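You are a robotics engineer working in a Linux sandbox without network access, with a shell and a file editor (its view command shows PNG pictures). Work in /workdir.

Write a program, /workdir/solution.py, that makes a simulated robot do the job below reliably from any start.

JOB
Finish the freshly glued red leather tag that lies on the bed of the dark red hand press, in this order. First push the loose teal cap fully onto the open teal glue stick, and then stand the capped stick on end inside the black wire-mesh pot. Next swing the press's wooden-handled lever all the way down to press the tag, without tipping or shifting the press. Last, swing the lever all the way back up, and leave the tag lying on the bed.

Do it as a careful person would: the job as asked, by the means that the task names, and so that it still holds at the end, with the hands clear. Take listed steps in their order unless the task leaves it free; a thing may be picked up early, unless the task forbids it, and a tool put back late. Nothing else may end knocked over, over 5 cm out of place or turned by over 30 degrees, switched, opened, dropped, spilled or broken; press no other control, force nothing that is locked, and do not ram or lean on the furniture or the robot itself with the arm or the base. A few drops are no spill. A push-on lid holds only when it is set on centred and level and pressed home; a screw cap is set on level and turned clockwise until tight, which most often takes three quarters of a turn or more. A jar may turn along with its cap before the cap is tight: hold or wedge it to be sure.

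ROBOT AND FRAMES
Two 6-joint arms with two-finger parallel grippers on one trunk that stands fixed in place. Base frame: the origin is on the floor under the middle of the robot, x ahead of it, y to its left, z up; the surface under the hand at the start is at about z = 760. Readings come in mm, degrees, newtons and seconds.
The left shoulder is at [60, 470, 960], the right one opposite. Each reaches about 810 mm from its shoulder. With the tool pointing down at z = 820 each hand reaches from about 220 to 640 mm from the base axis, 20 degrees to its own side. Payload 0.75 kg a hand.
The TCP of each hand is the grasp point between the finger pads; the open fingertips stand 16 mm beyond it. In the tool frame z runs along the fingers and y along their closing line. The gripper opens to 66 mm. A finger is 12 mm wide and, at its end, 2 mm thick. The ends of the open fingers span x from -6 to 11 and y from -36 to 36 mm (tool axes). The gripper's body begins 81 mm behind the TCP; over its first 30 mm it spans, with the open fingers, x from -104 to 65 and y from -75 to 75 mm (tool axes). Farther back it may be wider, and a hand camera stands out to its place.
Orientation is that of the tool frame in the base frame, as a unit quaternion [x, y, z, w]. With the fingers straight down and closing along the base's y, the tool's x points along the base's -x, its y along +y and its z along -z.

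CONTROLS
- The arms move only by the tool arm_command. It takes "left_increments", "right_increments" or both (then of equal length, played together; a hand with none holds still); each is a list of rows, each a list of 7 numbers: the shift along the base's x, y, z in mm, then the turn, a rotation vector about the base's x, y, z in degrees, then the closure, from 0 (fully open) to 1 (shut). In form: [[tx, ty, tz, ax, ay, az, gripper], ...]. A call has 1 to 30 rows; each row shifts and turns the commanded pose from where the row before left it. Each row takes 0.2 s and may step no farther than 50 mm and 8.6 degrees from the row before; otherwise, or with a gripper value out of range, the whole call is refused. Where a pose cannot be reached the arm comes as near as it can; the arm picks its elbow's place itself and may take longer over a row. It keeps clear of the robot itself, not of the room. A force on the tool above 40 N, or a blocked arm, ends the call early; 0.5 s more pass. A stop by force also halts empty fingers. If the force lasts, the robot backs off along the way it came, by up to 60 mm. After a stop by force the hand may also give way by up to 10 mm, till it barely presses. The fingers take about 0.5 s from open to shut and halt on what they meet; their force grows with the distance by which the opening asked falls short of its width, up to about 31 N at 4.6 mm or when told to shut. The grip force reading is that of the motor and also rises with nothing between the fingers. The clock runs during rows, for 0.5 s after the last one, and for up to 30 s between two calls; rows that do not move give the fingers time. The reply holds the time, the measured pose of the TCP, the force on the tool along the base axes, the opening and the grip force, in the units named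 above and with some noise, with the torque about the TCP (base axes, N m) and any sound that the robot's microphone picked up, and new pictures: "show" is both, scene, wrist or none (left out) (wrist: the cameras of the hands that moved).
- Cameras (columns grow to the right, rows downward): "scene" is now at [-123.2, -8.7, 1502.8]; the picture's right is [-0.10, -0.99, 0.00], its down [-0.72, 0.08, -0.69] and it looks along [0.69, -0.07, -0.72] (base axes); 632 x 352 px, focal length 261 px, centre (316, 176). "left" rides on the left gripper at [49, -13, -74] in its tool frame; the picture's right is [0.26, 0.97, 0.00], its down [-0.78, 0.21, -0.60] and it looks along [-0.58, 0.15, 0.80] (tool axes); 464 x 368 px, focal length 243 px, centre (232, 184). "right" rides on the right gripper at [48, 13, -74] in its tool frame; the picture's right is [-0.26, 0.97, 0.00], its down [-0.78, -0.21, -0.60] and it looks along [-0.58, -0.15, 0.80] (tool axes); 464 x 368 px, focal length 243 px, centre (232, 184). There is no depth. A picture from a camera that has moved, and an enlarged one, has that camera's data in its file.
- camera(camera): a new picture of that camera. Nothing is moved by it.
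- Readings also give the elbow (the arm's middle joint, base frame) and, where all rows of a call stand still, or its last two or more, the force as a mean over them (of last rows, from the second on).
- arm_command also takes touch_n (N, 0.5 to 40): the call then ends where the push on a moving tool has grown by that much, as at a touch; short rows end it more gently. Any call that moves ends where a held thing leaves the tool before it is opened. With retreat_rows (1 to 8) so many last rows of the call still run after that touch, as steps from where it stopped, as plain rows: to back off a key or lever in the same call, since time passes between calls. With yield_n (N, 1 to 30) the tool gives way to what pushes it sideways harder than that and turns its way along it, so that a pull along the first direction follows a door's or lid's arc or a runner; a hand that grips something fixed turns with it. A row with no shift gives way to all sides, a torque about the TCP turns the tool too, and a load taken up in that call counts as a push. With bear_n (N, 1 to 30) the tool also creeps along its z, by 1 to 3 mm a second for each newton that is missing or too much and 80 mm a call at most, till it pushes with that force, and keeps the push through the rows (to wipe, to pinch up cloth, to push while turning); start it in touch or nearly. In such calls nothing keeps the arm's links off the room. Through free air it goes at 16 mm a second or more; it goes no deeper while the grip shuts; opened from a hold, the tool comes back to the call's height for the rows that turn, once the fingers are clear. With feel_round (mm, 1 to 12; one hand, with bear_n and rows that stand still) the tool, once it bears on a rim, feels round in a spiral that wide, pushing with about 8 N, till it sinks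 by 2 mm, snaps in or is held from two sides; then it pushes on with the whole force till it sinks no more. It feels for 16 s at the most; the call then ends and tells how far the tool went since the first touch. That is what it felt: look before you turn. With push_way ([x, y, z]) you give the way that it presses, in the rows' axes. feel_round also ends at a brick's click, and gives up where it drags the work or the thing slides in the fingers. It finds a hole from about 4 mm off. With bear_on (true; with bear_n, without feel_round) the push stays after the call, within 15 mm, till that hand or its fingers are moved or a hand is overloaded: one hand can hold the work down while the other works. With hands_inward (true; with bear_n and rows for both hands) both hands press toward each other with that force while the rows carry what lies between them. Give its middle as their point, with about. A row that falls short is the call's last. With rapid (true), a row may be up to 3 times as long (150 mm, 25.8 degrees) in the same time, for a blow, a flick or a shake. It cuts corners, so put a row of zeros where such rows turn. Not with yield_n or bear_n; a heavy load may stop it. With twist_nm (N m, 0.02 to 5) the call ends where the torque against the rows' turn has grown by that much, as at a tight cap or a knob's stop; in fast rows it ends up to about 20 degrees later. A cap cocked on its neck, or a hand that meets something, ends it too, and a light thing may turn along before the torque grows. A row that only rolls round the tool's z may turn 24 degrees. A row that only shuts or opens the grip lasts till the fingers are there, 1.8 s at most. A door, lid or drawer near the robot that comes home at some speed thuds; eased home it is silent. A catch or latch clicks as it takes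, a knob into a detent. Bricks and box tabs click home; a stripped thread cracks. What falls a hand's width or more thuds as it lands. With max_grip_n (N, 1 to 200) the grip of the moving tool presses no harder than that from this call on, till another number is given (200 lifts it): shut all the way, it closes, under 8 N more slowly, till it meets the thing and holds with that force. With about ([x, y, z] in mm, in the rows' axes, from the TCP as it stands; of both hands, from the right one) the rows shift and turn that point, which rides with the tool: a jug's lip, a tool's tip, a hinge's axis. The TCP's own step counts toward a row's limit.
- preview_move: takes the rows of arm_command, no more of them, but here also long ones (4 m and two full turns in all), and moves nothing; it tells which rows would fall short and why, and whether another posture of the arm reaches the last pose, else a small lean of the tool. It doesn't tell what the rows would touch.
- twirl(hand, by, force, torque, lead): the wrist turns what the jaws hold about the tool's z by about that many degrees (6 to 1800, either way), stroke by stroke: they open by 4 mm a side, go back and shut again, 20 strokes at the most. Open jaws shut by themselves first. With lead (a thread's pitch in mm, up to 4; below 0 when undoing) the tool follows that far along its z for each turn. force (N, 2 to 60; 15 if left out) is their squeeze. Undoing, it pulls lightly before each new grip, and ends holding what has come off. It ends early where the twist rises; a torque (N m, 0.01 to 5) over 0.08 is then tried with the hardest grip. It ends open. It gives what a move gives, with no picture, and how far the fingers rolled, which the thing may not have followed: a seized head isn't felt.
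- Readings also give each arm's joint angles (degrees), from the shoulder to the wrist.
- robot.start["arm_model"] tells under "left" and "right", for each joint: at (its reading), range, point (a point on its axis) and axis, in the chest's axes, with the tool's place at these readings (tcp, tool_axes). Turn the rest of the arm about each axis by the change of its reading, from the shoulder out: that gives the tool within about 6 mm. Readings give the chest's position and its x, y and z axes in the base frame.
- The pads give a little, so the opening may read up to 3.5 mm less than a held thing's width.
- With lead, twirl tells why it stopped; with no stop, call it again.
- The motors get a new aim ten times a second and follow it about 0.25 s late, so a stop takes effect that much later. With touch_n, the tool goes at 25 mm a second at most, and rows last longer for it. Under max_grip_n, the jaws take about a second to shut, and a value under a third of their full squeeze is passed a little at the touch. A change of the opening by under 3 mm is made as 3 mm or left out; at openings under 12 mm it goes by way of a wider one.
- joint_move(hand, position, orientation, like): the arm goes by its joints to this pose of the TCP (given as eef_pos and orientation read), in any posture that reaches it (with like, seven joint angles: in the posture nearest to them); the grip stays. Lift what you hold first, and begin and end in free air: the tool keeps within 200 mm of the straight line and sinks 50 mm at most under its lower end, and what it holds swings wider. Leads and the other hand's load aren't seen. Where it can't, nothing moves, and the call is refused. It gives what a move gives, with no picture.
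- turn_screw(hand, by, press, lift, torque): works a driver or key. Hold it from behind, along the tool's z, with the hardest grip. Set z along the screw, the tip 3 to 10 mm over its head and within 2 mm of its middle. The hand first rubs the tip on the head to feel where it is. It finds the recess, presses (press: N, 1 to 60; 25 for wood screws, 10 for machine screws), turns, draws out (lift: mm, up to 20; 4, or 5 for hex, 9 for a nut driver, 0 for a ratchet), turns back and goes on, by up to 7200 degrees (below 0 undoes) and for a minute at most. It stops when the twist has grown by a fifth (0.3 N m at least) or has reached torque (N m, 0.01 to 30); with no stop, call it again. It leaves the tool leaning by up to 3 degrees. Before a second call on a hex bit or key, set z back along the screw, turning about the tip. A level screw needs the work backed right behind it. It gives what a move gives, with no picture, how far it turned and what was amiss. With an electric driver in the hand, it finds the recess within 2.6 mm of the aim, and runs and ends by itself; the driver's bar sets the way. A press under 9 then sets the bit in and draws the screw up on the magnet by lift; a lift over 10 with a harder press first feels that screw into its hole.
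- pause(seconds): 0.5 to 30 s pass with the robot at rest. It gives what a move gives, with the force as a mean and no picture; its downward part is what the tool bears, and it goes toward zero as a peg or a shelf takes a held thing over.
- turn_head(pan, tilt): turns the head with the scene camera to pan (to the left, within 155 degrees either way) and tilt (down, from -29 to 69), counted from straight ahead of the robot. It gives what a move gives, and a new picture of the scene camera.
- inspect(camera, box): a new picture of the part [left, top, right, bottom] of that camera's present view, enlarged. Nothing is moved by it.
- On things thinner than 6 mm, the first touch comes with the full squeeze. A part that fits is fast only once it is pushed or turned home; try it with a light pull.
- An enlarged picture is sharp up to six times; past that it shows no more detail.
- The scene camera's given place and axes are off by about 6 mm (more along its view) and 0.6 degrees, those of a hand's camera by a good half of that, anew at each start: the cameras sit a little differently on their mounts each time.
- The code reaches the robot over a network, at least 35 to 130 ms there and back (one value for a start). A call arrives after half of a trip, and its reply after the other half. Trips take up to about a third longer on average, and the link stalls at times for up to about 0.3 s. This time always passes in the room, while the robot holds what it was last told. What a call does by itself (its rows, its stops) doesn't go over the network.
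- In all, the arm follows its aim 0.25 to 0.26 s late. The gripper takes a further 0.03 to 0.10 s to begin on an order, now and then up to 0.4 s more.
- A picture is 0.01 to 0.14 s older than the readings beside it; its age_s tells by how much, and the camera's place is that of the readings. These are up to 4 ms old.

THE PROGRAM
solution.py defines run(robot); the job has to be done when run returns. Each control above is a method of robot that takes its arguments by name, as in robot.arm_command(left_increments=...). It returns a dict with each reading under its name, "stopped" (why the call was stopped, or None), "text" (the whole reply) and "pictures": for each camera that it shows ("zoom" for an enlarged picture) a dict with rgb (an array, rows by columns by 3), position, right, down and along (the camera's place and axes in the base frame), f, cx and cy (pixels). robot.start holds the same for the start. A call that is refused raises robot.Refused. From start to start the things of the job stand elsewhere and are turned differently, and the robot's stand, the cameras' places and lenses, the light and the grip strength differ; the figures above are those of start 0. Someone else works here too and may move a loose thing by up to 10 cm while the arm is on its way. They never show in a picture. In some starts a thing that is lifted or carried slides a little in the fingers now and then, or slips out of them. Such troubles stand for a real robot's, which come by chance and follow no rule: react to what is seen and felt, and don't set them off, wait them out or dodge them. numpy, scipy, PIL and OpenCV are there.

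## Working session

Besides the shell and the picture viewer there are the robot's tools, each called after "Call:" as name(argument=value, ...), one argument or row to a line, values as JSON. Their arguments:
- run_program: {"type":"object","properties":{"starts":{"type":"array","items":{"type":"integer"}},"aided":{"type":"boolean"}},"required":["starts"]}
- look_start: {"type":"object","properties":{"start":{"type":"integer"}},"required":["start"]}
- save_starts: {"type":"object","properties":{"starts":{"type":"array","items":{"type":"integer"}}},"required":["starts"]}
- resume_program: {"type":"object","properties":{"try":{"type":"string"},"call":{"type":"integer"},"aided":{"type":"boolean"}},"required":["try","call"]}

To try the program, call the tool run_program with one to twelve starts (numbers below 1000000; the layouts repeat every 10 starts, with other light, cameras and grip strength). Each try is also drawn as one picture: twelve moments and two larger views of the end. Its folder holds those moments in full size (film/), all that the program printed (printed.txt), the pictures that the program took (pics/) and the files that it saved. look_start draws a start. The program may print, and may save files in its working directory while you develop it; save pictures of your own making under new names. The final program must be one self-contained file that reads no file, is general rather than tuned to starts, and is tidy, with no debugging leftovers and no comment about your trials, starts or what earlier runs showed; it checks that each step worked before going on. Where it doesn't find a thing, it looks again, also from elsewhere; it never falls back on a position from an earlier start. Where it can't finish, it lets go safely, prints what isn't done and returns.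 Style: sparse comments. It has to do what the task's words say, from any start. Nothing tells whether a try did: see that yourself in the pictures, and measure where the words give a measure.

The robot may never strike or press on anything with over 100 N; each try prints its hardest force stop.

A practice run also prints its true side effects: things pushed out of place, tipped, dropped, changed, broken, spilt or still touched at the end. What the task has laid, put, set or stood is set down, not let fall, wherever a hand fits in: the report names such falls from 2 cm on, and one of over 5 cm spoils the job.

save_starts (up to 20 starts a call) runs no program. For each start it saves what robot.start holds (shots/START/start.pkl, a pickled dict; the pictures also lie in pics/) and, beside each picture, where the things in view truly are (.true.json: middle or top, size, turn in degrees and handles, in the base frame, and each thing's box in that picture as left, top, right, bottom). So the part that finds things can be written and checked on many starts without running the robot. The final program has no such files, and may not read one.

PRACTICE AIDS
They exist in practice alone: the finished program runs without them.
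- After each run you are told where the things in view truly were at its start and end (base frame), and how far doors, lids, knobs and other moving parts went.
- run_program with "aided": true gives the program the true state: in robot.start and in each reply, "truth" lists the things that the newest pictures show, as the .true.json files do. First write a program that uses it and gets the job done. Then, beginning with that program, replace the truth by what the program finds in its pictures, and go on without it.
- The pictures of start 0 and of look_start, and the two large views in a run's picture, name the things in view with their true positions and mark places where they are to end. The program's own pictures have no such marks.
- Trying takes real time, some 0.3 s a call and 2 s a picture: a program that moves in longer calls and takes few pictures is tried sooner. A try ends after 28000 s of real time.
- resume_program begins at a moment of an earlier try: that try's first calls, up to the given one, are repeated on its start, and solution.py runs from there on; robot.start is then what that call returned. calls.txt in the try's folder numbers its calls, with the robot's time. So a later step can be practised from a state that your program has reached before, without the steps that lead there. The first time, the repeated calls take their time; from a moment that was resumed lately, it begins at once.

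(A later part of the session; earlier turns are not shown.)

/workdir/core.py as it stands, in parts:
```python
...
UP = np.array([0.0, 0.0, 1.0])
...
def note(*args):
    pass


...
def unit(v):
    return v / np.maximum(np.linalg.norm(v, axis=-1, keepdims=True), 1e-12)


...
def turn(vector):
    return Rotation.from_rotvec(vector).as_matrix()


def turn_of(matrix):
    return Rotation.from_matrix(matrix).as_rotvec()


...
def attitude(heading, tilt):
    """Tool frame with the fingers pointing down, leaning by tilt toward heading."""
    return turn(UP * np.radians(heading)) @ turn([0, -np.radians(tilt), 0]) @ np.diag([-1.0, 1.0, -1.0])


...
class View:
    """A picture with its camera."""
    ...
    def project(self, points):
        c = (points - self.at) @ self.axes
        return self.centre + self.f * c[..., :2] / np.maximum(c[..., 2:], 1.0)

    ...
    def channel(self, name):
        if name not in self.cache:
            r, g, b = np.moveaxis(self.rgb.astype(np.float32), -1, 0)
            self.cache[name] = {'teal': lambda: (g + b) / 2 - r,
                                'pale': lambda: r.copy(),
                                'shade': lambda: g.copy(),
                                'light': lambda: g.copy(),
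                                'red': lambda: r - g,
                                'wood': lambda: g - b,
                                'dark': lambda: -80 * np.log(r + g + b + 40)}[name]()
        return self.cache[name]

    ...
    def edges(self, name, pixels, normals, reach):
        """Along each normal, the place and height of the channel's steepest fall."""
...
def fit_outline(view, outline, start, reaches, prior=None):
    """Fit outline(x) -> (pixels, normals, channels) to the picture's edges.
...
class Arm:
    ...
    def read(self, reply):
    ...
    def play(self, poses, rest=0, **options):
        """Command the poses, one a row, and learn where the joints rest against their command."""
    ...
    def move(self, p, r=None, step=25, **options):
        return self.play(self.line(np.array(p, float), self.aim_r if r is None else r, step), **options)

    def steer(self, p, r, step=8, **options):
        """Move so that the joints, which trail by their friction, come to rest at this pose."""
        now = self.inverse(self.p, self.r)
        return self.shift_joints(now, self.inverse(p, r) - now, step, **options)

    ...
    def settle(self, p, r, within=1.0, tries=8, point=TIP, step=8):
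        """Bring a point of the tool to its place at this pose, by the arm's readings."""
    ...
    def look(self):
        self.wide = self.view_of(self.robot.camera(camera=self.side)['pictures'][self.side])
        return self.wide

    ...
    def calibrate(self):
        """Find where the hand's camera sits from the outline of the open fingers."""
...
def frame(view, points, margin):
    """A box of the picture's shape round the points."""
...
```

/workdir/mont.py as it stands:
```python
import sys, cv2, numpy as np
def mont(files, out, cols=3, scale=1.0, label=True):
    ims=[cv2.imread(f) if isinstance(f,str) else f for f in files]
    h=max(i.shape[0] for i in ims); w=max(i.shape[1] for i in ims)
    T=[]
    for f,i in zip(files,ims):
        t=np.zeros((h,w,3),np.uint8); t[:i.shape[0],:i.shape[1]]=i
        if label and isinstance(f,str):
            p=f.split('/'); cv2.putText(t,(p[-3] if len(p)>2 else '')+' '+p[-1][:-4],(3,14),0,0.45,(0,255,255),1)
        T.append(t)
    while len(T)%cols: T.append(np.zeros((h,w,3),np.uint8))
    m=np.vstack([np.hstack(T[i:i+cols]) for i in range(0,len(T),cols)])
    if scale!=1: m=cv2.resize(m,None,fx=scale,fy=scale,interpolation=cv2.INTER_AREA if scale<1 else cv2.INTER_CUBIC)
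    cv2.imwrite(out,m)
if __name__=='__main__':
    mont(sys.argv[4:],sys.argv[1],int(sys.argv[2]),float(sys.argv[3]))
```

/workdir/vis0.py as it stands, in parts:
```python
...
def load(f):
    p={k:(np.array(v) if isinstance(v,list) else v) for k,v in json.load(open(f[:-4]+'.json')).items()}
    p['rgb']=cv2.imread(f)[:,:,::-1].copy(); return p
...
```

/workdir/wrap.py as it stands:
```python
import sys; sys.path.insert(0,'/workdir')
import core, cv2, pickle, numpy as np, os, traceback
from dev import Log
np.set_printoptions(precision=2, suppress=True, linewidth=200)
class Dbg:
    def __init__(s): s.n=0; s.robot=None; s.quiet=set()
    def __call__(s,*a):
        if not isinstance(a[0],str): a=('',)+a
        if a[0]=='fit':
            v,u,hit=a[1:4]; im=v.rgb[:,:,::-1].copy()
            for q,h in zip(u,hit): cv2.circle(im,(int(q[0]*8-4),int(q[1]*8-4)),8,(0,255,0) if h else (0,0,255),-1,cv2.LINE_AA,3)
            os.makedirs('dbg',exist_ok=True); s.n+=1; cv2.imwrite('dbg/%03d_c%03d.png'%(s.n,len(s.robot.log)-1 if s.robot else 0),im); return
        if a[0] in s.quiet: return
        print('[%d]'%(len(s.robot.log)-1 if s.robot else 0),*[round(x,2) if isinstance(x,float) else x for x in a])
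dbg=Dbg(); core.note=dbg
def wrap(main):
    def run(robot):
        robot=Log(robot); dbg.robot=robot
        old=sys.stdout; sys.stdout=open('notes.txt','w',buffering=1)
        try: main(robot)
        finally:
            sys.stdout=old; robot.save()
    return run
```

View /workdir/v/a.png

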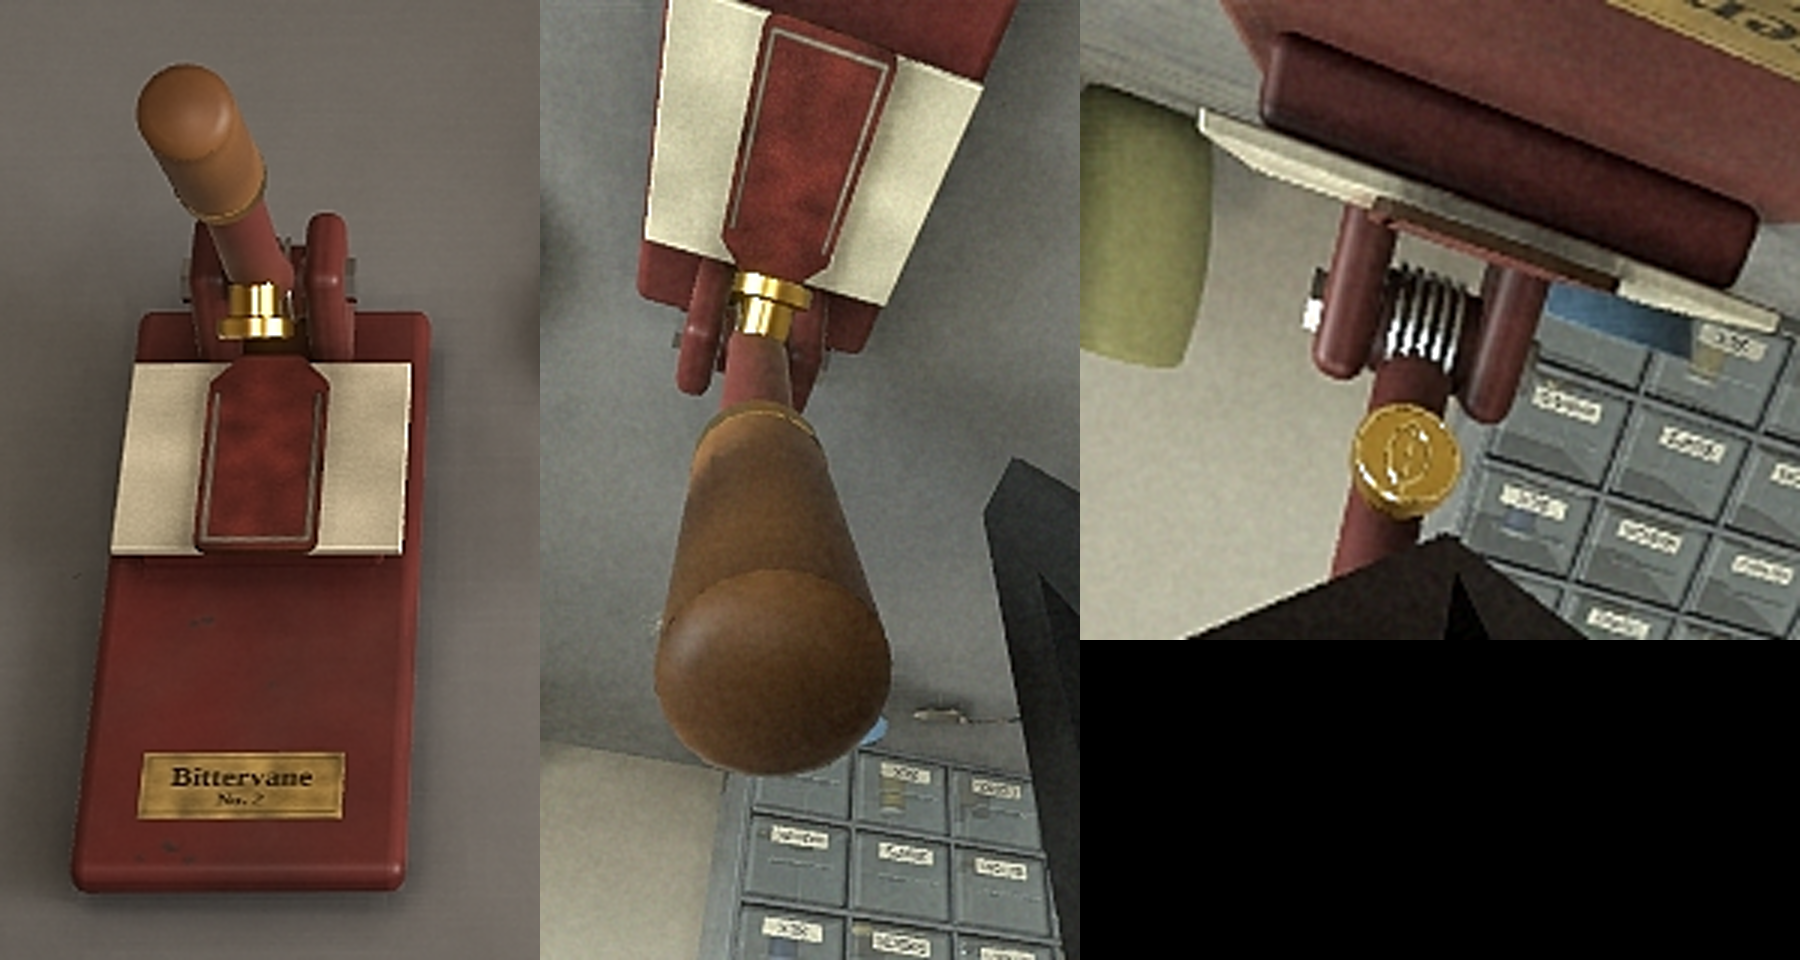

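```bash
cd /workdir && cat > press.py <<'EOF'
from core import *
import core
PIVOT = np.array([0.0, 0.0, 50.0])
LEVER_UP, LEVER_DOWN = 48.0, -1.0
D=dict(b0=-88.4,b1=-16,by=43,bt=1.25,sr=4,sh=16,p0=-175,p1=-153,py=29,u0=22,o1=193,u1=30,hr=11.7,dome=8)

class Press:
    """The press's frame (on the table under the pivot, x from the handle to the pivot) and its lever's rise."""
    def __init__(self, origin, axes, rise, score=0.0):
        self.origin, self.axes, self.rise, self.score = np.array(origin, float), axes, rise, score

    def point(self, local):
        return self.origin + np.asarray(local, float) @ self.axes.T

    def on_lever(self, out, up, rise=None):
        return self.point(PIVOT + turn([0, np.radians(self.rise if rise is None else rise), 0]) @ [-out, 0, up])

    def moved(self, x):
        middle = np.array([-60, 0, 40.0])
        axes = self.axes @ turn(x[3:6] / 100)
        return Press(self.point(middle + x[:3]) - axes @ middle, axes, self.rise + x[6] / 3)

def both(start, end, outward, *rest):
    return [(np.array(start) * k, np.array(end) * k, np.array(outward) * k, *rest) for k in ([1, 1, 1], [1, -1, 1])]

def press_lines(D):
    globals().update(D)
    bz=30-bt; e=46-sr; m=sh/2; t=m-sr
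    return (both((b0+3, by, bz), (b1-3, by, bz), (0, 1, 0), bt, 0, 12, 'light') + both((b0, 22, bz), (b0, by-3, bz), (-1, 0, 0), bt, 0, 6, 'light')
      + both((b1, 27, bz), (b1, by-3, bz), (1, 0, 0), bt, 0, 5, 'light')
      + both((-182, e, m), (-105, e, m), (0, 1, 0), t, sr, 12, 'red') + both((-190+sr, 4, m), (-190+sr, 39, m), (-1, 0, 0), t, sr, 5, 'red')
      + both((24-sr, 32, m), (24-sr, 40, m), (1, 0, 0), t, sr, 3, 'red')
      + both((-86, 18, 31), (-28, 18, 31), (0, -1, 0), -1, 0, 6, 'light')
      + both((p0+2, py, sh), (p1-2, py, sh), (0, 1, 0), 0, 0, 4, 'wood') + both((p0, 3, sh), (p0, py-3, sh), (-1, 0, 0), 0, 0, 4, 'wood') + both((p1, 3, sh), (p1, py-3, sh), (1, 0, 0), 0, 0, 4, 'wood'))

def press_outline(view, press, D=D):
    points, planes, names = [], [], []
    def add(start, end, outward, half, radius, count, name):
        plane = unit(np.cross(end - start, start - view.at))
        plane *= np.sign(plane @ outward)
        points.append(np.linspace(start, end, count) + radius * plane + half * np.sign(plane[2]) * UP)
        planes.append(np.tile(plane, (count, 1)))
        names.extend([name] * count)
    for start, end, outward, *rest in press_lines(D):
        add(press.point(start), press.point(end), press.axes @ outward, *rest)
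    foot, tip = press.on_lever(133, D['u0']), press.on_lever(D['o1'], D['u1'])
    axis, sight = unit(tip - foot), tip - view.at
    across = unit(np.cross(axis, sight))
    for k in (1, -1):
        add(foot + 5 * axis, tip - 3 * axis, k * across, 0, D['hr'], 10, 'wood')
    around = np.radians(np.linspace(-85, 85, 16))[:, None]
    plane = unit(np.cos(around) * unit(np.cross(sight, across)) + np.sin(around) * across - D['hr'] * sight / (sight @ sight))
    shape = D['hr'] ** 2 * np.eye(3) + (D['dome'] ** 2 - D['hr'] ** 2) * np.outer(axis, axis)
    points.append(tip + plane @ shape / np.sqrt(np.sum(plane @ shape * plane, 1))[:, None])
    planes.append(plane)
    names.extend(['wood'] * len(plane))
    return view.project(np.vstack(points)), unit((np.vstack(planes) @ view.axes)[:, :2]), np.array(names)

def fit_press(view, guess, reaches, hold_lever=100.0, hold_level=0.05):
    hold=np.array([0.02,0.02,0.02,hold_level,hold_level,0.05,hold_lever])
    outline=lambda x: press_outline(view,guess.moved(x))
    x,hit=fit_outline(view,outline,np.zeros(7),reaches,lambda x:x*hold)
    press=guess.moved(x); press.score=float(hit.mean())
    core.note('fit',view,outline(x)[0],hit)
    return press
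EOF
cat > bundle.py <<'EOF'
import sys; sys.path.insert(0,'/workdir')
from wrap import *; from press import *; from vis0 import load
import press as P
import os; os.chdir('/workdir/v'); os.system('rm -rf dbg')
files=sys.argv[1:]
V=[View(load('/workdir/runs/'+f+'.png')) for f in files]
Ps=[fit_press(v,Press([550,100,760] if v.size[0]>500 else [556,86,766],np.eye(3),48),(30,20,10,5,3,2)) for v in V]
os.system('rm -rf dbg')
keys=list(D); d0=np.array([D[k] for k in keys]); d=d0.copy()
for reach in (5,3,2,2):
    obs=[]
    for v,p in zip(V,Ps):
        u,n,names=press_outline(v,p,dict(zip(keys,d))); f=np.zeros_like(u); h=np.zeros(len(u))
        for nm in set(names): k=names==nm; f[k],h[k]=v.edges(nm,u[k],n[k],reach)
        obs.append((f,n,h>6))
    def res(x):
        Dd=dict(zip(keys,x[:len(keys)])); out=[(x[:len(keys)]-d0)*0.2]
        for i,(v,p,(f,n,s)) in enumerate(zip(V,Ps,obs)):
            q=p.moved(np.r_[x[len(keys)+6*i:][:6],0]); out.append(s*np.sum((press_outline(v,q,Dd)[0]-f)*n,1))
        return np.concatenate(out)
    r=least_squares(res,np.r_[d,np.zeros(6*len(V))],loss='cauchy',f_scale=0.5,max_nfev=8)
    d=r.x[:len(keys)]; Ps=[p.moved(np.r_[r.x[len(keys)+6*i:][:6],0]) for i,p in enumerate(Ps)]
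    print({k:round(float(x),1) for k,x in zip(keys,d)},r.cost)
D.update(zip(keys,d))
for f,v,p in zip(files,V,Ps):
    p=fit_press(v,p,(3,2)); print(f,p.origin,np.degrees(turn_of(p.axes)),round(p.score,2))
EOF
python3 bundle.py 012_start0/pics/{007_zoom,012_zoom,018_zoom} 014_start0/pics/{005,010,013}_left && python3 mont.py v/a.png 3 1 v/dbg/*.png
```

```text
{'b0': -88.7, 'b1': -14.9, 'by': 42.3, 'bt': 1.4, 'sr': 4.2, 'sh': 15.7, 'p0': -174.9, 'p1': -152.2, 'py': 28.3, 'u0': 21.9, 'o1': 192.7, 'u1': 30.1, 'hr': 12.2, 'dome': 7.8} 50.561788167659245
{'b0': -88.4, 'b1': -15.1, 'by': 42.2, 'bt': 1.3, 'sr': 4.9, 'sh': 15.0, 'p0': -173.6, 'p1': -150.8, 'py': 28.4, 'u0': 23.0, 'o1': 191.0, 'u1': 32.0, 'hr': 12.2, 'dome': 7.1} 28.849851442873117
{'b0': -88.2, 'b1': -15.3, 'by': 42.1, 'bt': 1.5, 'sr': 5.0, 'sh': 14.7, 'p0': -173.4, 'p1': -150.7, 'py': 28.3, 'u0': 22.9, 'o1': 190.2, 'u1': 32.0, 'hr': 12.3, 'dome': 7.7} 26.87234786346654
{'b0': -88.0, 'b1': -15.4, 'by': 42.1, 'bt': 1.6, 'sr': 5.2, 'sh': 14.6, 'p0': -173.2, 'p1': -150.5, 'py': 28.3, 'u0': 23.0, 'o1': 189.7, 'u1': 32.1, 'hr': 12.3, 'dome': 7.9} 26.831791293548278
012_start0/pics/007_zoom [549.76 104.27 749.57] [-0.1   0.35  0.19] 0.94
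012_start0/pics/012_zoom [556.69  39.84 758.28] [-16.84  -1.77  13.96] 0.21
012_start0/pics/018_zoom [561.12  82.46 767.63] [-1.81 -1.89  0.07] 0.73
014_start0/pics/005_left [561.44  82.73 767.64] [-1.66 -1.78  0.05] 0.53
014_start0/pics/010_left [557.92  79.29 768.9 ] [-2.   -1.77 -0.81] 0.52
014_start0/pics/013_left [556.49  80.84 768.13] [-1.97 -1.68 -0.81] 0.46
```

View /workdir/v/a.png

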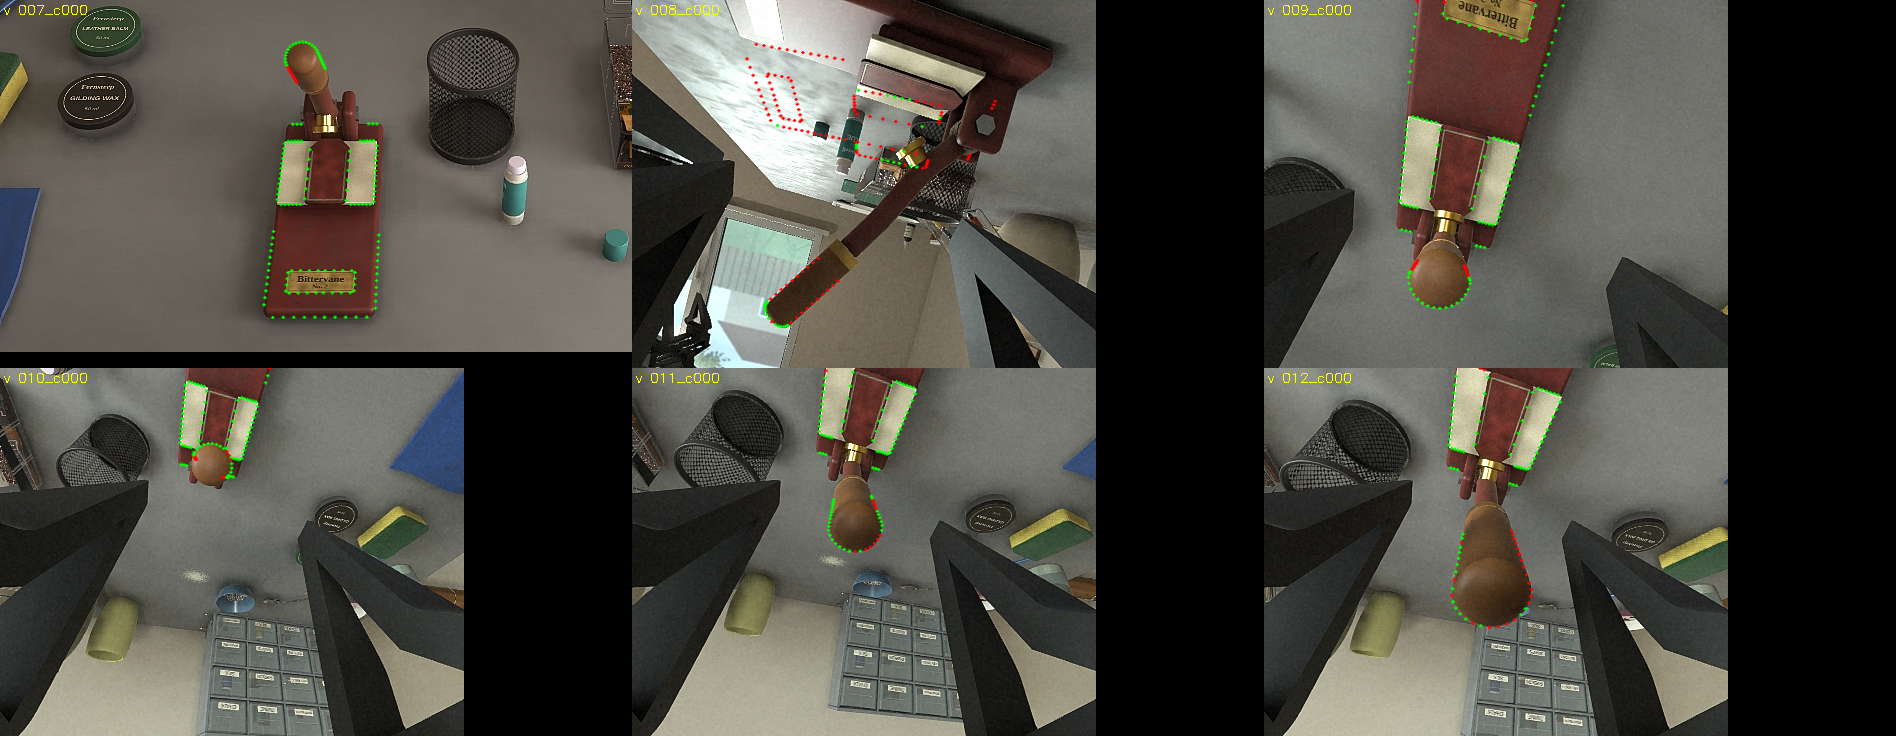

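```bash
cd /workdir && python3 - <<'EOF'
s=open('core.py').read()
s=s.replace("""'red': lambda: r - g,""","""'red': lambda: 70 * np.log((r + 15) / (g + 15)),""").replace("""'wood': lambda: g - b,""","""'wood': lambda: 100 * np.log((g + 15) / (b + 15)),""")
open('core.py','w').write(s)
s=open('press.py').read()
import re
s=re.sub(r"D=dict\(.*\)\n","D=dict(b0=-88,b1=-15.6,by=42.1,bt=1.5,sr=5,sh=14.5,p0=-173.2,p1=-150.5,py=28.3,u0=23,o1=190,u1=32,hr=12.2,dome=8)\n",s,1)
open('press.py','w').write(s)
EOF
cat > solution.py <<'EOF'
import sys; sys.path.insert(0,'/workdir')
from wrap import *
from core import *
from press import *
dbg.quiet={'settle'}
def main(robot):
    T={t['name']:t for t in robot.start['truth']}
    L,R=Arm(robot,'left'),Arm(robot,'right')
    R.move([260,-330,1100],attitude(20,0))
    L.calibrate()
    robot.turn_head(pan=0,tilt=50)
    press=Press(np.array(T['press lever']['pivot'])-PIVOT,np.eye(3),48)
    def tr():
        t={t['name']:t for t in robot.camera(camera='scene')['truth']}
        return t['press lever']['now'],t['embossing press']['centre'],t['embossing press']['yaw'],t['embossing press']['tilt'],t.get('red leather blank',{}).get('centre')
    C=np.array([8.7,0,16]); tilt=12
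    def pose(rise,off=0,back=0):
        r=press.axes@attitude(0,tilt)
        return press.on_lever(158,37.5+off,rise)-r@(C+[0,0,back]),r
    def show(): note(press.origin,np.degrees(turn_of(press.axes)),press.rise,press.score)
    L.move(*pose(48,-25,120),rest=2)
    press=fit_press(L.look(),press,(30,20,10,5,3,2)); show()
    L.settle(*pose(48,8,55),2,3,C)
    press=fit_press(L.look(),press,(20,10,5,3,2)); show()
    L.closure=1-12/66
    L.settle(*pose(48,8),1.5,4,C)
    press=fit_press(L.look(),press,(10,5,3,2)); show()
    def meas():
        d=L.p+L.r@C-press.point(PIVOT); d=press.axes.T@d
        return np.array([np.degrees(np.arctan2(d[2],-d[0])-np.arctan2(37.5,158)),np.hypot(d[0],d[2]),d[1]])
    note(meas(),L.gap,L.force,tr())
    dp=L.aim_p-L.p-L.r@C+L.aim_r@C; r=L.aim_r; dp[2]=0; dp[0]=0
    def arc(a): return press.on_lever(158,37.5,a)+dp-r@C,r
    a=51
    for b in (45,40,30,20,10,4,0,-3,-6,-9,-12,-6,0,6,12,20,30,40,46,50,54):
        L.play([arc(x) for x in np.linspace(a,b,int(abs(b-a)/2)+2)[1:]],rest=2); a=b
        L.look()
        note(a,meas(),L.gap,L.force,tr(),L.reply.get('heard'),L.reply['stopped'])
        if L.reply['stopped']: break
    L.steer(L.p-70*L.r[:,2],L.r); note(tr())
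run=wrap(main)
EOF
```

```text
<stdin>:6: DeprecationWarning: 'count' is passed as positional argument
```

Call:
run_program(
  starts=[0],
  aided=true,
)

```text
start 0: the program ran to its end; ended at 41 s after 53 calls; force stops 0; side effects: press lever is still touched; picture: runs/015_start0/film.png
truly, at the start (base frame, mm): glue stick middle [470.0, -64.0, 797.0], turned 147.0 degrees; tool pot middle [571.0, -29.0, 809.0], turned 40.0 degrees; press lever middle [491.0, 100.0, 902.0], turned to -48.0 degrees (shut -48.0, open 1.0); glue cap middle [430.0, -150.0, 770.0], turned -90.0 degrees; red leather blank middle [498.0, 100.0, 791.0], turned -90.0 degrees; embossing press middle [467.0, 100.0, 792.0], turned -90.0 degrees; torn envelope middle [547.0, -190.0, 782.0], turned -90.0 degrees
truly, at the end (base frame, mm): glue stick middle [470.0, -64.0, 797.0], turned 147.0 degrees; tool pot middle [571.0, -29.0, 809.0], turned 40.0 degrees; press lever middle [447.0, 100.0, 848.0], turned to -11.2 degrees (shut -48.0, open 1.0); red leather blank middle [498.0, 100.0, 791.0], turned -90.0 degrees; embossing press middle [467.0, 100.0, 792.0], turned -90.0 degrees; glue cap middle [430.0, -150.0, 770.0], turned -90.0 degrees; gilding wax lid middle [600.0, 330.0, 778.0], turned -90.0 degrees; gilding wax tin middle [600.0, 330.0, 770.0], turned -90.0 degrees; torn envelope middle [547.0, -190.0, 782.0], turned -90.0 degrees; leaf charm packet middle [625.0, -189.0, 768.0], turned -90.0 degrees; purple gem jar middle [542.0, -247.0, 782.0], turned -90.0 degrees; seed bead bag middle [634.0, -188.0, 788.0], turned -90.0 degrees; microfibre cloth middle [387.0, 483.0, 763.0], its own corners [[265.0, 609.0, 763.0], [260.0, 370.0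, 764.0], [502.0, 363.0, 763.0], [506.0, 601.0, 763.0]], 100% lying open; topaz gem jar middle [562.0, -247.0, 782.0], turned -90.0 degrees; leather balm lid middle [700.0, 340.0, 778.0], turned -90.0 degrees; amber gem jar middle [582.0, -247.0, 782.0], turned -90.0 degrees
truly, parts that move: press lever turns from -48 (shut) to 1 (open) degrees: -48 at the start, -48 to 0.3 on the way, -11.2 at the end
```

```bash
cd /workdir && cat runs/015_start0/notes.txt; python3 mont.py v/a.png 4 0.9 runs/015_start0/dbg/*.png $(ls runs/015_start0/pics/*_left.png | sed -n '6p;8p;9p;10p;12p;14p;16p;22p;26p')
```

```text
[2] mount [ 1.37  1.03 -0.13 -0.51 -1.02 -0.62] 1.0
[5]  [564.96  87.41 768.83] [-1.35 -2.53  0.77] 48.0 0.55
[7]  [563.66  87.79 766.29] [-1.2  -2.48  0.54] 48.0 0.3
[11]  [560.62  88.18 765.76] [-1.21 -2.51  0.14] 48.0 0.23
[12]  [ 51.61 161.97  -1.19] 11.8 [ 19.8 -20.1   3.2] (-48.0, [467.0, 100.0, 792.0], -90.0, 0, [498.0, 100.0, 791.0])
[15]  45 [ 42.48 151.5   -0.04] 12.2 [ 18.64 -18.23   3.8 ] (-42.1, [467.0, 100.0, 792.0], -90.0, 0, [498.0, 100.0, 791.0]) None None
[18]  40 [ 36.98 152.25   1.23] 12.0 [ 17.84 -16.92   2.89] (-36.3, [467.0, 100.0, 792.0], -90.0, 0, [498.0, 100.0, 791.0]) None None
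[21]  30 [ 27.08 156.21   0.38] 12.2 [ 15.32 -16.25   2.23] (-26.3, [467.0, 100.0, 792.0], -90.0, 0, [498.0, 100.0, 791.0]) None None
[24]  20 [ 16.74 157.56   1.16] 12.2 [ 14.45 -15.47   0.99] (-15.5, [467.0, 100.0, 792.0], -90.0, 0, [498.0, 100.0, 791.0]) None None
[27]  10 [  7.64 160.6    1.47] 12.2 [ 12.74 -13.57   0.56] (-6.0, [467.0, 100.0, 792.0], -90.0, 0, [498.0, 100.0, 791.0]) None None
[30]  4 [  3.85 161.78   1.33] 12.0 [ 9.41 -9.37  3.39] (-2.1, [467.0, 100.0, 792.0], -90.0, 0, [498.0, 100.0, 791.0]) None None
[33]  0 [  2.5  162.38  -0.81] 11.8 [ 4.95 -3.76  6.49] (-1.0, [467.0, 100.0, 792.0], -90.0, 0, [498.0, 100.0, 791.0]) thud None
[36]  -3 [  1.23 162.35  -0.94] 12.3 [ 5.04 -4.98 13.15] (0.2, [467.0, 100.0, 792.0], -90.0, 0, [498.0, 100.0, 791.0]) None None
[39]  -6 [  1.07 161.75  -1.24] 13.0 [ 2.69 -2.47 20.81] (0.3, [467.0, 100.0, 792.0], -90.0, 0, [498.0, 100.0, 791.0]) None None
[42]  -9 [  1.01 160.36  -1.43] 13.9 [-0.47  0.88 29.  ] (0.3, [467.0, 100.0, 792.0], -90.0, 0, [498.0, 100.0, 791.0]) None None
[45]  -12 [  0.84 158.64  -1.67] 14.6 [-7.23  9.82 35.93] (0.3, [467.0, 100.0, 792.0], -90.0, 0, [498.0, 100.0, 791.0]) None None
[48]  -6 [  1.14 159.26  -1.27] 13.6 [-4.59 10.42 12.29] (0.2, [467.0, 100.0, 792.0], -90.0, 0, [498.0, 100.0, 791.0]) None None
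[49] stopped stopped in row 4 (left hand): the held thing left the tool; the commanded pose is now the measured one
[51]  0 [  1.5  164.47  -0.46] 12.2 [ 1.5 -1.8  3.2] (-0.0, [467.0, 100.0, 792.0], -90.0, 0, [498.0, 100.0, 791.0]) None stopped in row 4 (left hand): the held thing left the tool; the commanded pose is now the measured one
[53]  (-11.1, [467.0, 100.0, 792.0], -90.0, 0, [498.0, 100.0, 791.0])
```

View /workdir/v/a.png

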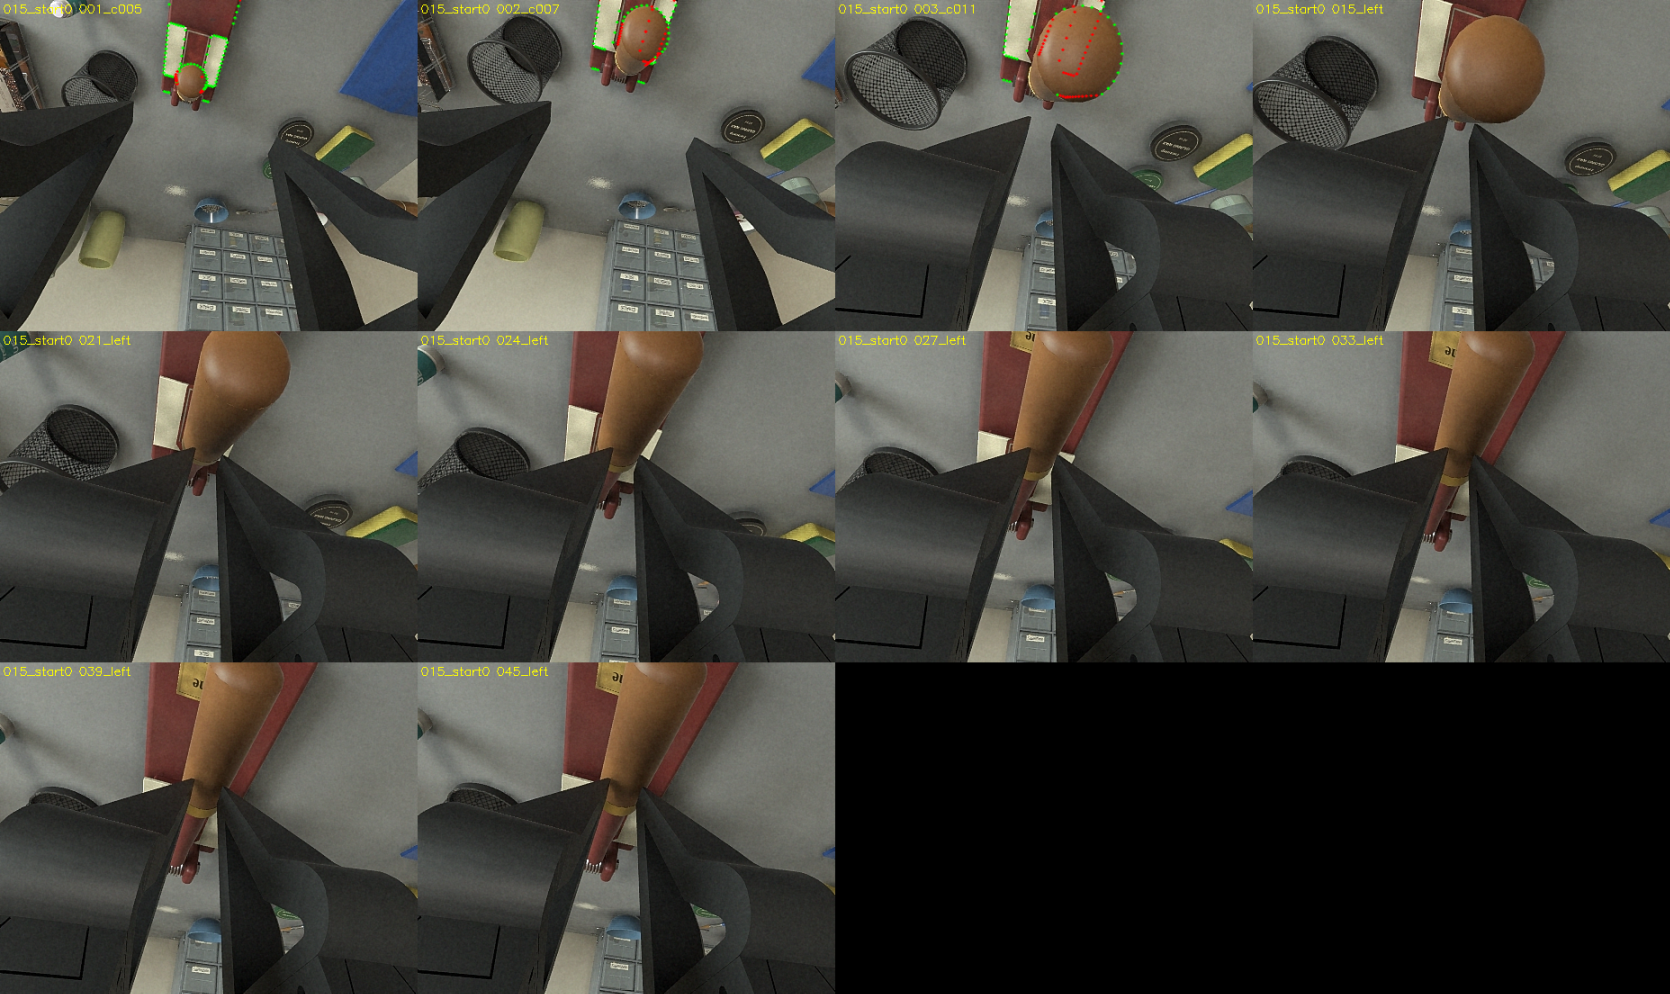

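```bash
cd /workdir && cp solution.py t_lever.py && tail -8 runs/015_start0/calls.txt | cut -c1-200; cat > solution.py <<'EOF'
import sys; sys.path.insert(0,'/workdir')
from wrap import *
from core import *
from press import *
dbg.quiet={'settle'}
def main(robot):
    robot.start['pictures']=pickle.load(open('/workdir/shots/0/start.pkl','rb'))['pictures']
    L=Arm(robot,'left'); L.closure=1-12/66
    press=Press([560.62,88.18,765.76],turn(np.radians([-1.21,-2.51,0.14])),48)
    def tr():
        t={t['name']:t for t in robot.camera(camera='scene')['truth']}
        return t['press lever']['now'],t['embossing press']['centre'],t['embossing press']['yaw'],t['embossing press']['tilt'],t.get('red leather blank',{}).get('centre')
    C=np.array([8.7,0,16]); r=L.aim_r
    def meas():
        d=L.p+L.r@C-press.point(PIVOT); d=press.axes.T@d
        return np.array([np.degrees(np.arctan2(d[2],-d[0])-np.arctan2(37.5,158)),np.hypot(d[0],d[2]),d[1]])
    def arc(a): return press.on_lever(158,37.5,a)-r@C,r
    a=1.5
    for b in (6,12,20,30,40,46,50,54,58):
        L.play([arc(x) for x in np.linspace(a,b,int(abs(b-a)/2)+2)[1:]],rest=2); a=b
        note(a,meas(),L.gap,L.force,tr(),L.reply.get('heard'),L.reply['stopped'])
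    L.move(L.p-90*L.r[:,2],L.r); note(tr())
run=wrap(main)
EOF
```

```text
46 36.3 s arm_command
47 36.4 s camera
48 36.4 s camera
49 38.2 s arm_command
50 38.2 s camera
51 38.3 s camera
52 40.5 s arm_command
53 40.5 s camera
```

Call:
resume_program(
  try="runs/015_start0",
  call=50,
  aided=true,
)

```text
start 0: the program ran to its end; ended at 56 s after 20 calls; force stops 0; side effects: none; picture: runs/016_start0/film.png
truly, at the start (base frame, mm): glue stick middle [470.0, -64.0, 797.0], turned 147.0 degrees; tool pot middle [571.0, -29.0, 809.0], turned 40.0 degrees; press lever middle [491.0, 100.0, 902.0], turned to -48.0 degrees (shut -48.0, open 1.0); glue cap middle [430.0, -150.0, 770.0], turned -90.0 degrees; red leather blank middle [498.0, 100.0, 791.0], turned -90.0 degrees; embossing press middle [467.0, 100.0, 792.0], turned -90.0 degrees; torn envelope middle [547.0, -190.0, 782.0], turned -90.0 degrees
truly, at the end (base frame, mm): glue stick middle [470.0, -64.0, 797.0], turned 147.0 degrees; tool pot middle [571.0, -29.0, 809.0], turned 40.0 degrees; press lever middle [491.0, 100.0, 902.0], turned to -48.0 degrees (shut -48.0, open 1.0); red leather blank middle [498.0, 100.0, 791.0], turned -90.0 degrees; embossing press middle [467.0, 100.0, 792.0], turned -90.0 degrees; gilding wax lid middle [600.0, 330.0, 778.0], turned -90.0 degrees; glue cap middle [430.0, -150.0, 770.0], turned -90.0 degrees; gilding wax tin middle [600.0, 330.0, 770.0], turned -90.0 degrees; torn envelope middle [547.0, -190.0, 782.0], turned -90.0 degrees; leather balm lid middle [700.0, 340.0, 778.0], turned -90.0 degrees; eyelet pot lid middle [549.0, -411.0, 788.0], turned -90.0 degrees; seed bead bag middle [634.0, -188.0, 788.0],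 turned -90.0 degrees; purple gem jar middle [542.0, -247.0, 782.0], turned -90.0 degrees; gold star snap box middle [557.0, -355.0, 773.0], turned -91.0 degrees; red eyelet setter middle [724.0, -192.0, 842.0], turned -90.0 degrees; leather balm tin middle [700.0, 340.0, 770.0], turned -90.0 degrees
truly, parts that move: press lever turns from -48 (shut) to 1 (open) degrees: -48 at the start, -48 to 0.3 on the way, -48 at the end; red setter grip slides from 0 (shut) to 40 (open) mm: -0 at the start, -0 to -0 on the way, -0 at the end
```

```bash
cd /workdir && cat runs/016*/notes.txt
```

```text
[2]  6 [  3.64 164.1   -0.49] 12.3 [-4.18  2.65 -3.12] (-2.3, [467.0, 100.0, 792.0], -90.0, 0, [498.0, 100.0, 791.0]) None None
[4]  12 [  8.59 162.16  -0.24] 12.3 [-2.48  0.64 -4.82] (-7.4, [467.0, 100.0, 792.0], -90.0, 0, [498.0, 100.0, 791.0]) None None
[6]  20 [ 17.72 159.04  -0.22] 12.3 [-2.67  2.69 -4.43] (-16.9, [467.0, 100.0, 792.0], -90.0, 0, [498.0, 100.0, 791.0]) None None
[8]  30 [ 30.43 162.23  -0.3 ] 12.3 [-8.32 10.17 -2.73] (-30.1, [467.0, 100.0, 792.0], -90.0, 0, [498.0, 100.0, 791.0]) None None
[10]  40 [ 41.2  166.15  -0.23] 12.2 [-12.29  14.01  -3.94] (-41.0, [467.0, 100.0, 792.0], -90.0, 0, [498.0, 100.0, 791.0]) None None
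[12]  46 [ 46.91 165.09   0.06] 12.2 [-13.53  14.75  -4.1 ] (-46.8, [467.0, 100.0, 792.0], -90.0, 0, [498.0, 100.0, 791.0]) None None
[14]  50 [ 50.09 163.83  -2.48] 12.2 [-16.49  16.06  -5.53] (-48.0, [467.0, 100.0, 792.0], -90.0, 0, [498.0, 100.0, 791.0]) None None
[16]  54 [ 54.13 163.11  -2.09] 12.2 [-18.3   16.73  -6.57] (-48.0, [467.0, 100.0, 792.0], -90.0, 0, [498.0, 100.0, 791.0]) None None
[18]  58 [ 58.25 164.21  -1.96] 12.2 [-19.53  17.83  -7.3 ] (-48.0, [467.0, 100.0, 792.0], -90.0, 0, [498.0, 100.0, 791.0]) None None
[20]  (-48.0, [467.0, 100.0, 792.0], -90.0, 0, [498.0, 100.0, 791.0])
```

```bash
cd /workdir
tail -12 runs/010_start0/calls.txt | tr '\n' ';'; cat > solution.py <<'EOF'
import sys; sys.path.insert(0,'/workdir')
from wrap import *
from core import *
dbg.quiet={'settle'}
def main(robot):
    L,R=Arm(robot,'left'),Arm(robot,'right')
    R.move([260,-330,1100],attitude(20,0))
    s=View(robot.turn_head(pan=20,tilt=35)['pictures']['scene'])
    for p,r in (([450,60,1100],attitude(-90,90)@turn([0,0,0])),([450,60,1100],attitude(-90,90)@turn([0,0,-1.05])),([450,60,1100],attitude(-90,90)@turn([0,0,0.55]))):
        L.move(p,r,rest=2)
        robot.inspect(camera='scene',box=frame(s,np.array([L.p,L.p-300*L.r[:,2]]),110))
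run=wrap(main)
EOF
```

```text
76 45.5 s arm_command;77 45.5 s camera;78 45.6 s inspect;79 46.4 s arm_command;80 46.5 s camera;81 46.5 s inspect;82 47.4 s arm_command;83 47.5 s camera;84 47.5 s inspect;85 48.4 s arm_command;86 48.5 s camera;87 48.5 s inspect;
```

Call:
run_program(
  starts=[0],
  aided=true,
)

```text
start 0: the program ran to its end; ended at 17 s after 8 calls; force stops 0; side effects: none; picture: runs/017_start0/film.png
truly, at the start (base frame, mm): glue stick middle [470.0, -64.0, 797.0], turned 147.0 degrees; tool pot middle [571.0, -29.0, 809.0], turned 40.0 degrees; press lever middle [491.0, 100.0, 902.0], turned to -48.0 degrees (shut -48.0, open 1.0); glue cap middle [430.0, -150.0, 770.0], turned -90.0 degrees; red leather blank middle [498.0, 100.0, 791.0], turned -90.0 degrees; embossing press middle [467.0, 100.0, 792.0], turned -90.0 degrees; torn envelope middle [547.0, -190.0, 782.0], turned -90.0 degrees
truly, at the end (base frame, mm): glue stick middle [470.0, -64.0, 797.0], turned 147.0 degrees; tool pot middle [571.0, -29.0, 809.0], turned 40.0 degrees; press lever middle [491.0, 100.0, 902.0], turned to -48.0 degrees (shut -48.0, open 1.0); red leather blank middle [498.0, 100.0, 791.0], turned -90.0 degrees; embossing press middle [467.0, 100.0, 792.0], turned -90.0 degrees; glue cap middle [430.0, -150.0, 770.0], turned -90.0 degrees; torn envelope middle [547.0, -190.0, 782.0], turned -90.0 degrees; purple gem jar middle [542.0, -247.0, 782.0], turned -90.0 degrees; gold star snap box middle [557.0, -355.0, 773.0], turned -91.0 degrees; gilding wax lid middle [600.0, 330.0, 778.0], turned -90.0 degrees
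truly, parts that move: press lever turns from -48 (shut) to 1 (open) degrees: -48 at the start, -48 to -48 on the way, -48 at the end
```

```bash
cd /workdir && cat > /tmp/t.py <<'EOF'
import sys; sys.path.insert(0,'/workdir')
from wrap import *; from core import *
log=pickle.load(open('/workdir/runs/017_start0/log.pkl','rb'))
class RB: start=log[0][2]
L=Arm(RB,'left'); ims=[]
for n,kw,r in log[1:]:
    if 'left_eef_pos' in r: L.read(r)
    if n=='inspect':
        v=View(r['pictures']['zoom']); im=cv2.resize(v.rgb[:,:,::-1],None,fx=1.5,fy=1.5,interpolation=cv2.INTER_CUBIC); im=(255*(im/255.)**0.6).astype(np.uint8)
        d=L.r.T@unit(L.p-150*L.r[:,2]-v.at); print(d, np.degrees(L.q))
        k=0 if abs(d[1])>abs(d[0]) else 1
        for z in range(0,-251,-50):
            for w in range(-100,101,50):
                q=np.zeros(3); q[k]=w; q[2]=z; u=v.project(L.p+L.r@q)*1.5
                cv2.circle(im,(int(u[0]),int(u[1])),2,(0,255,255),-1)
                if z==0: cv2.putText(im,'xy'[k]+str(w),(int(u[0])+4,int(u[1])),0,0.45,(0,255,255),1)
        ims.append(im)
from mont import mont; mont(ims,'/workdir/v/a.png',2)
EOF
python3 /tmp/t.py
```

```text
[ 0.56  0.79 -0.26] [  28.1   22.    90.7  100.7   65.1 -114. ]
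[-0.4   0.88 -0.25] [ 28.   22.1  91.  102.1  64.8 -55.2]
[ 0.89  0.38 -0.25] [  27.9   22.1   90.1   99.7   65.2 -144.3]
```

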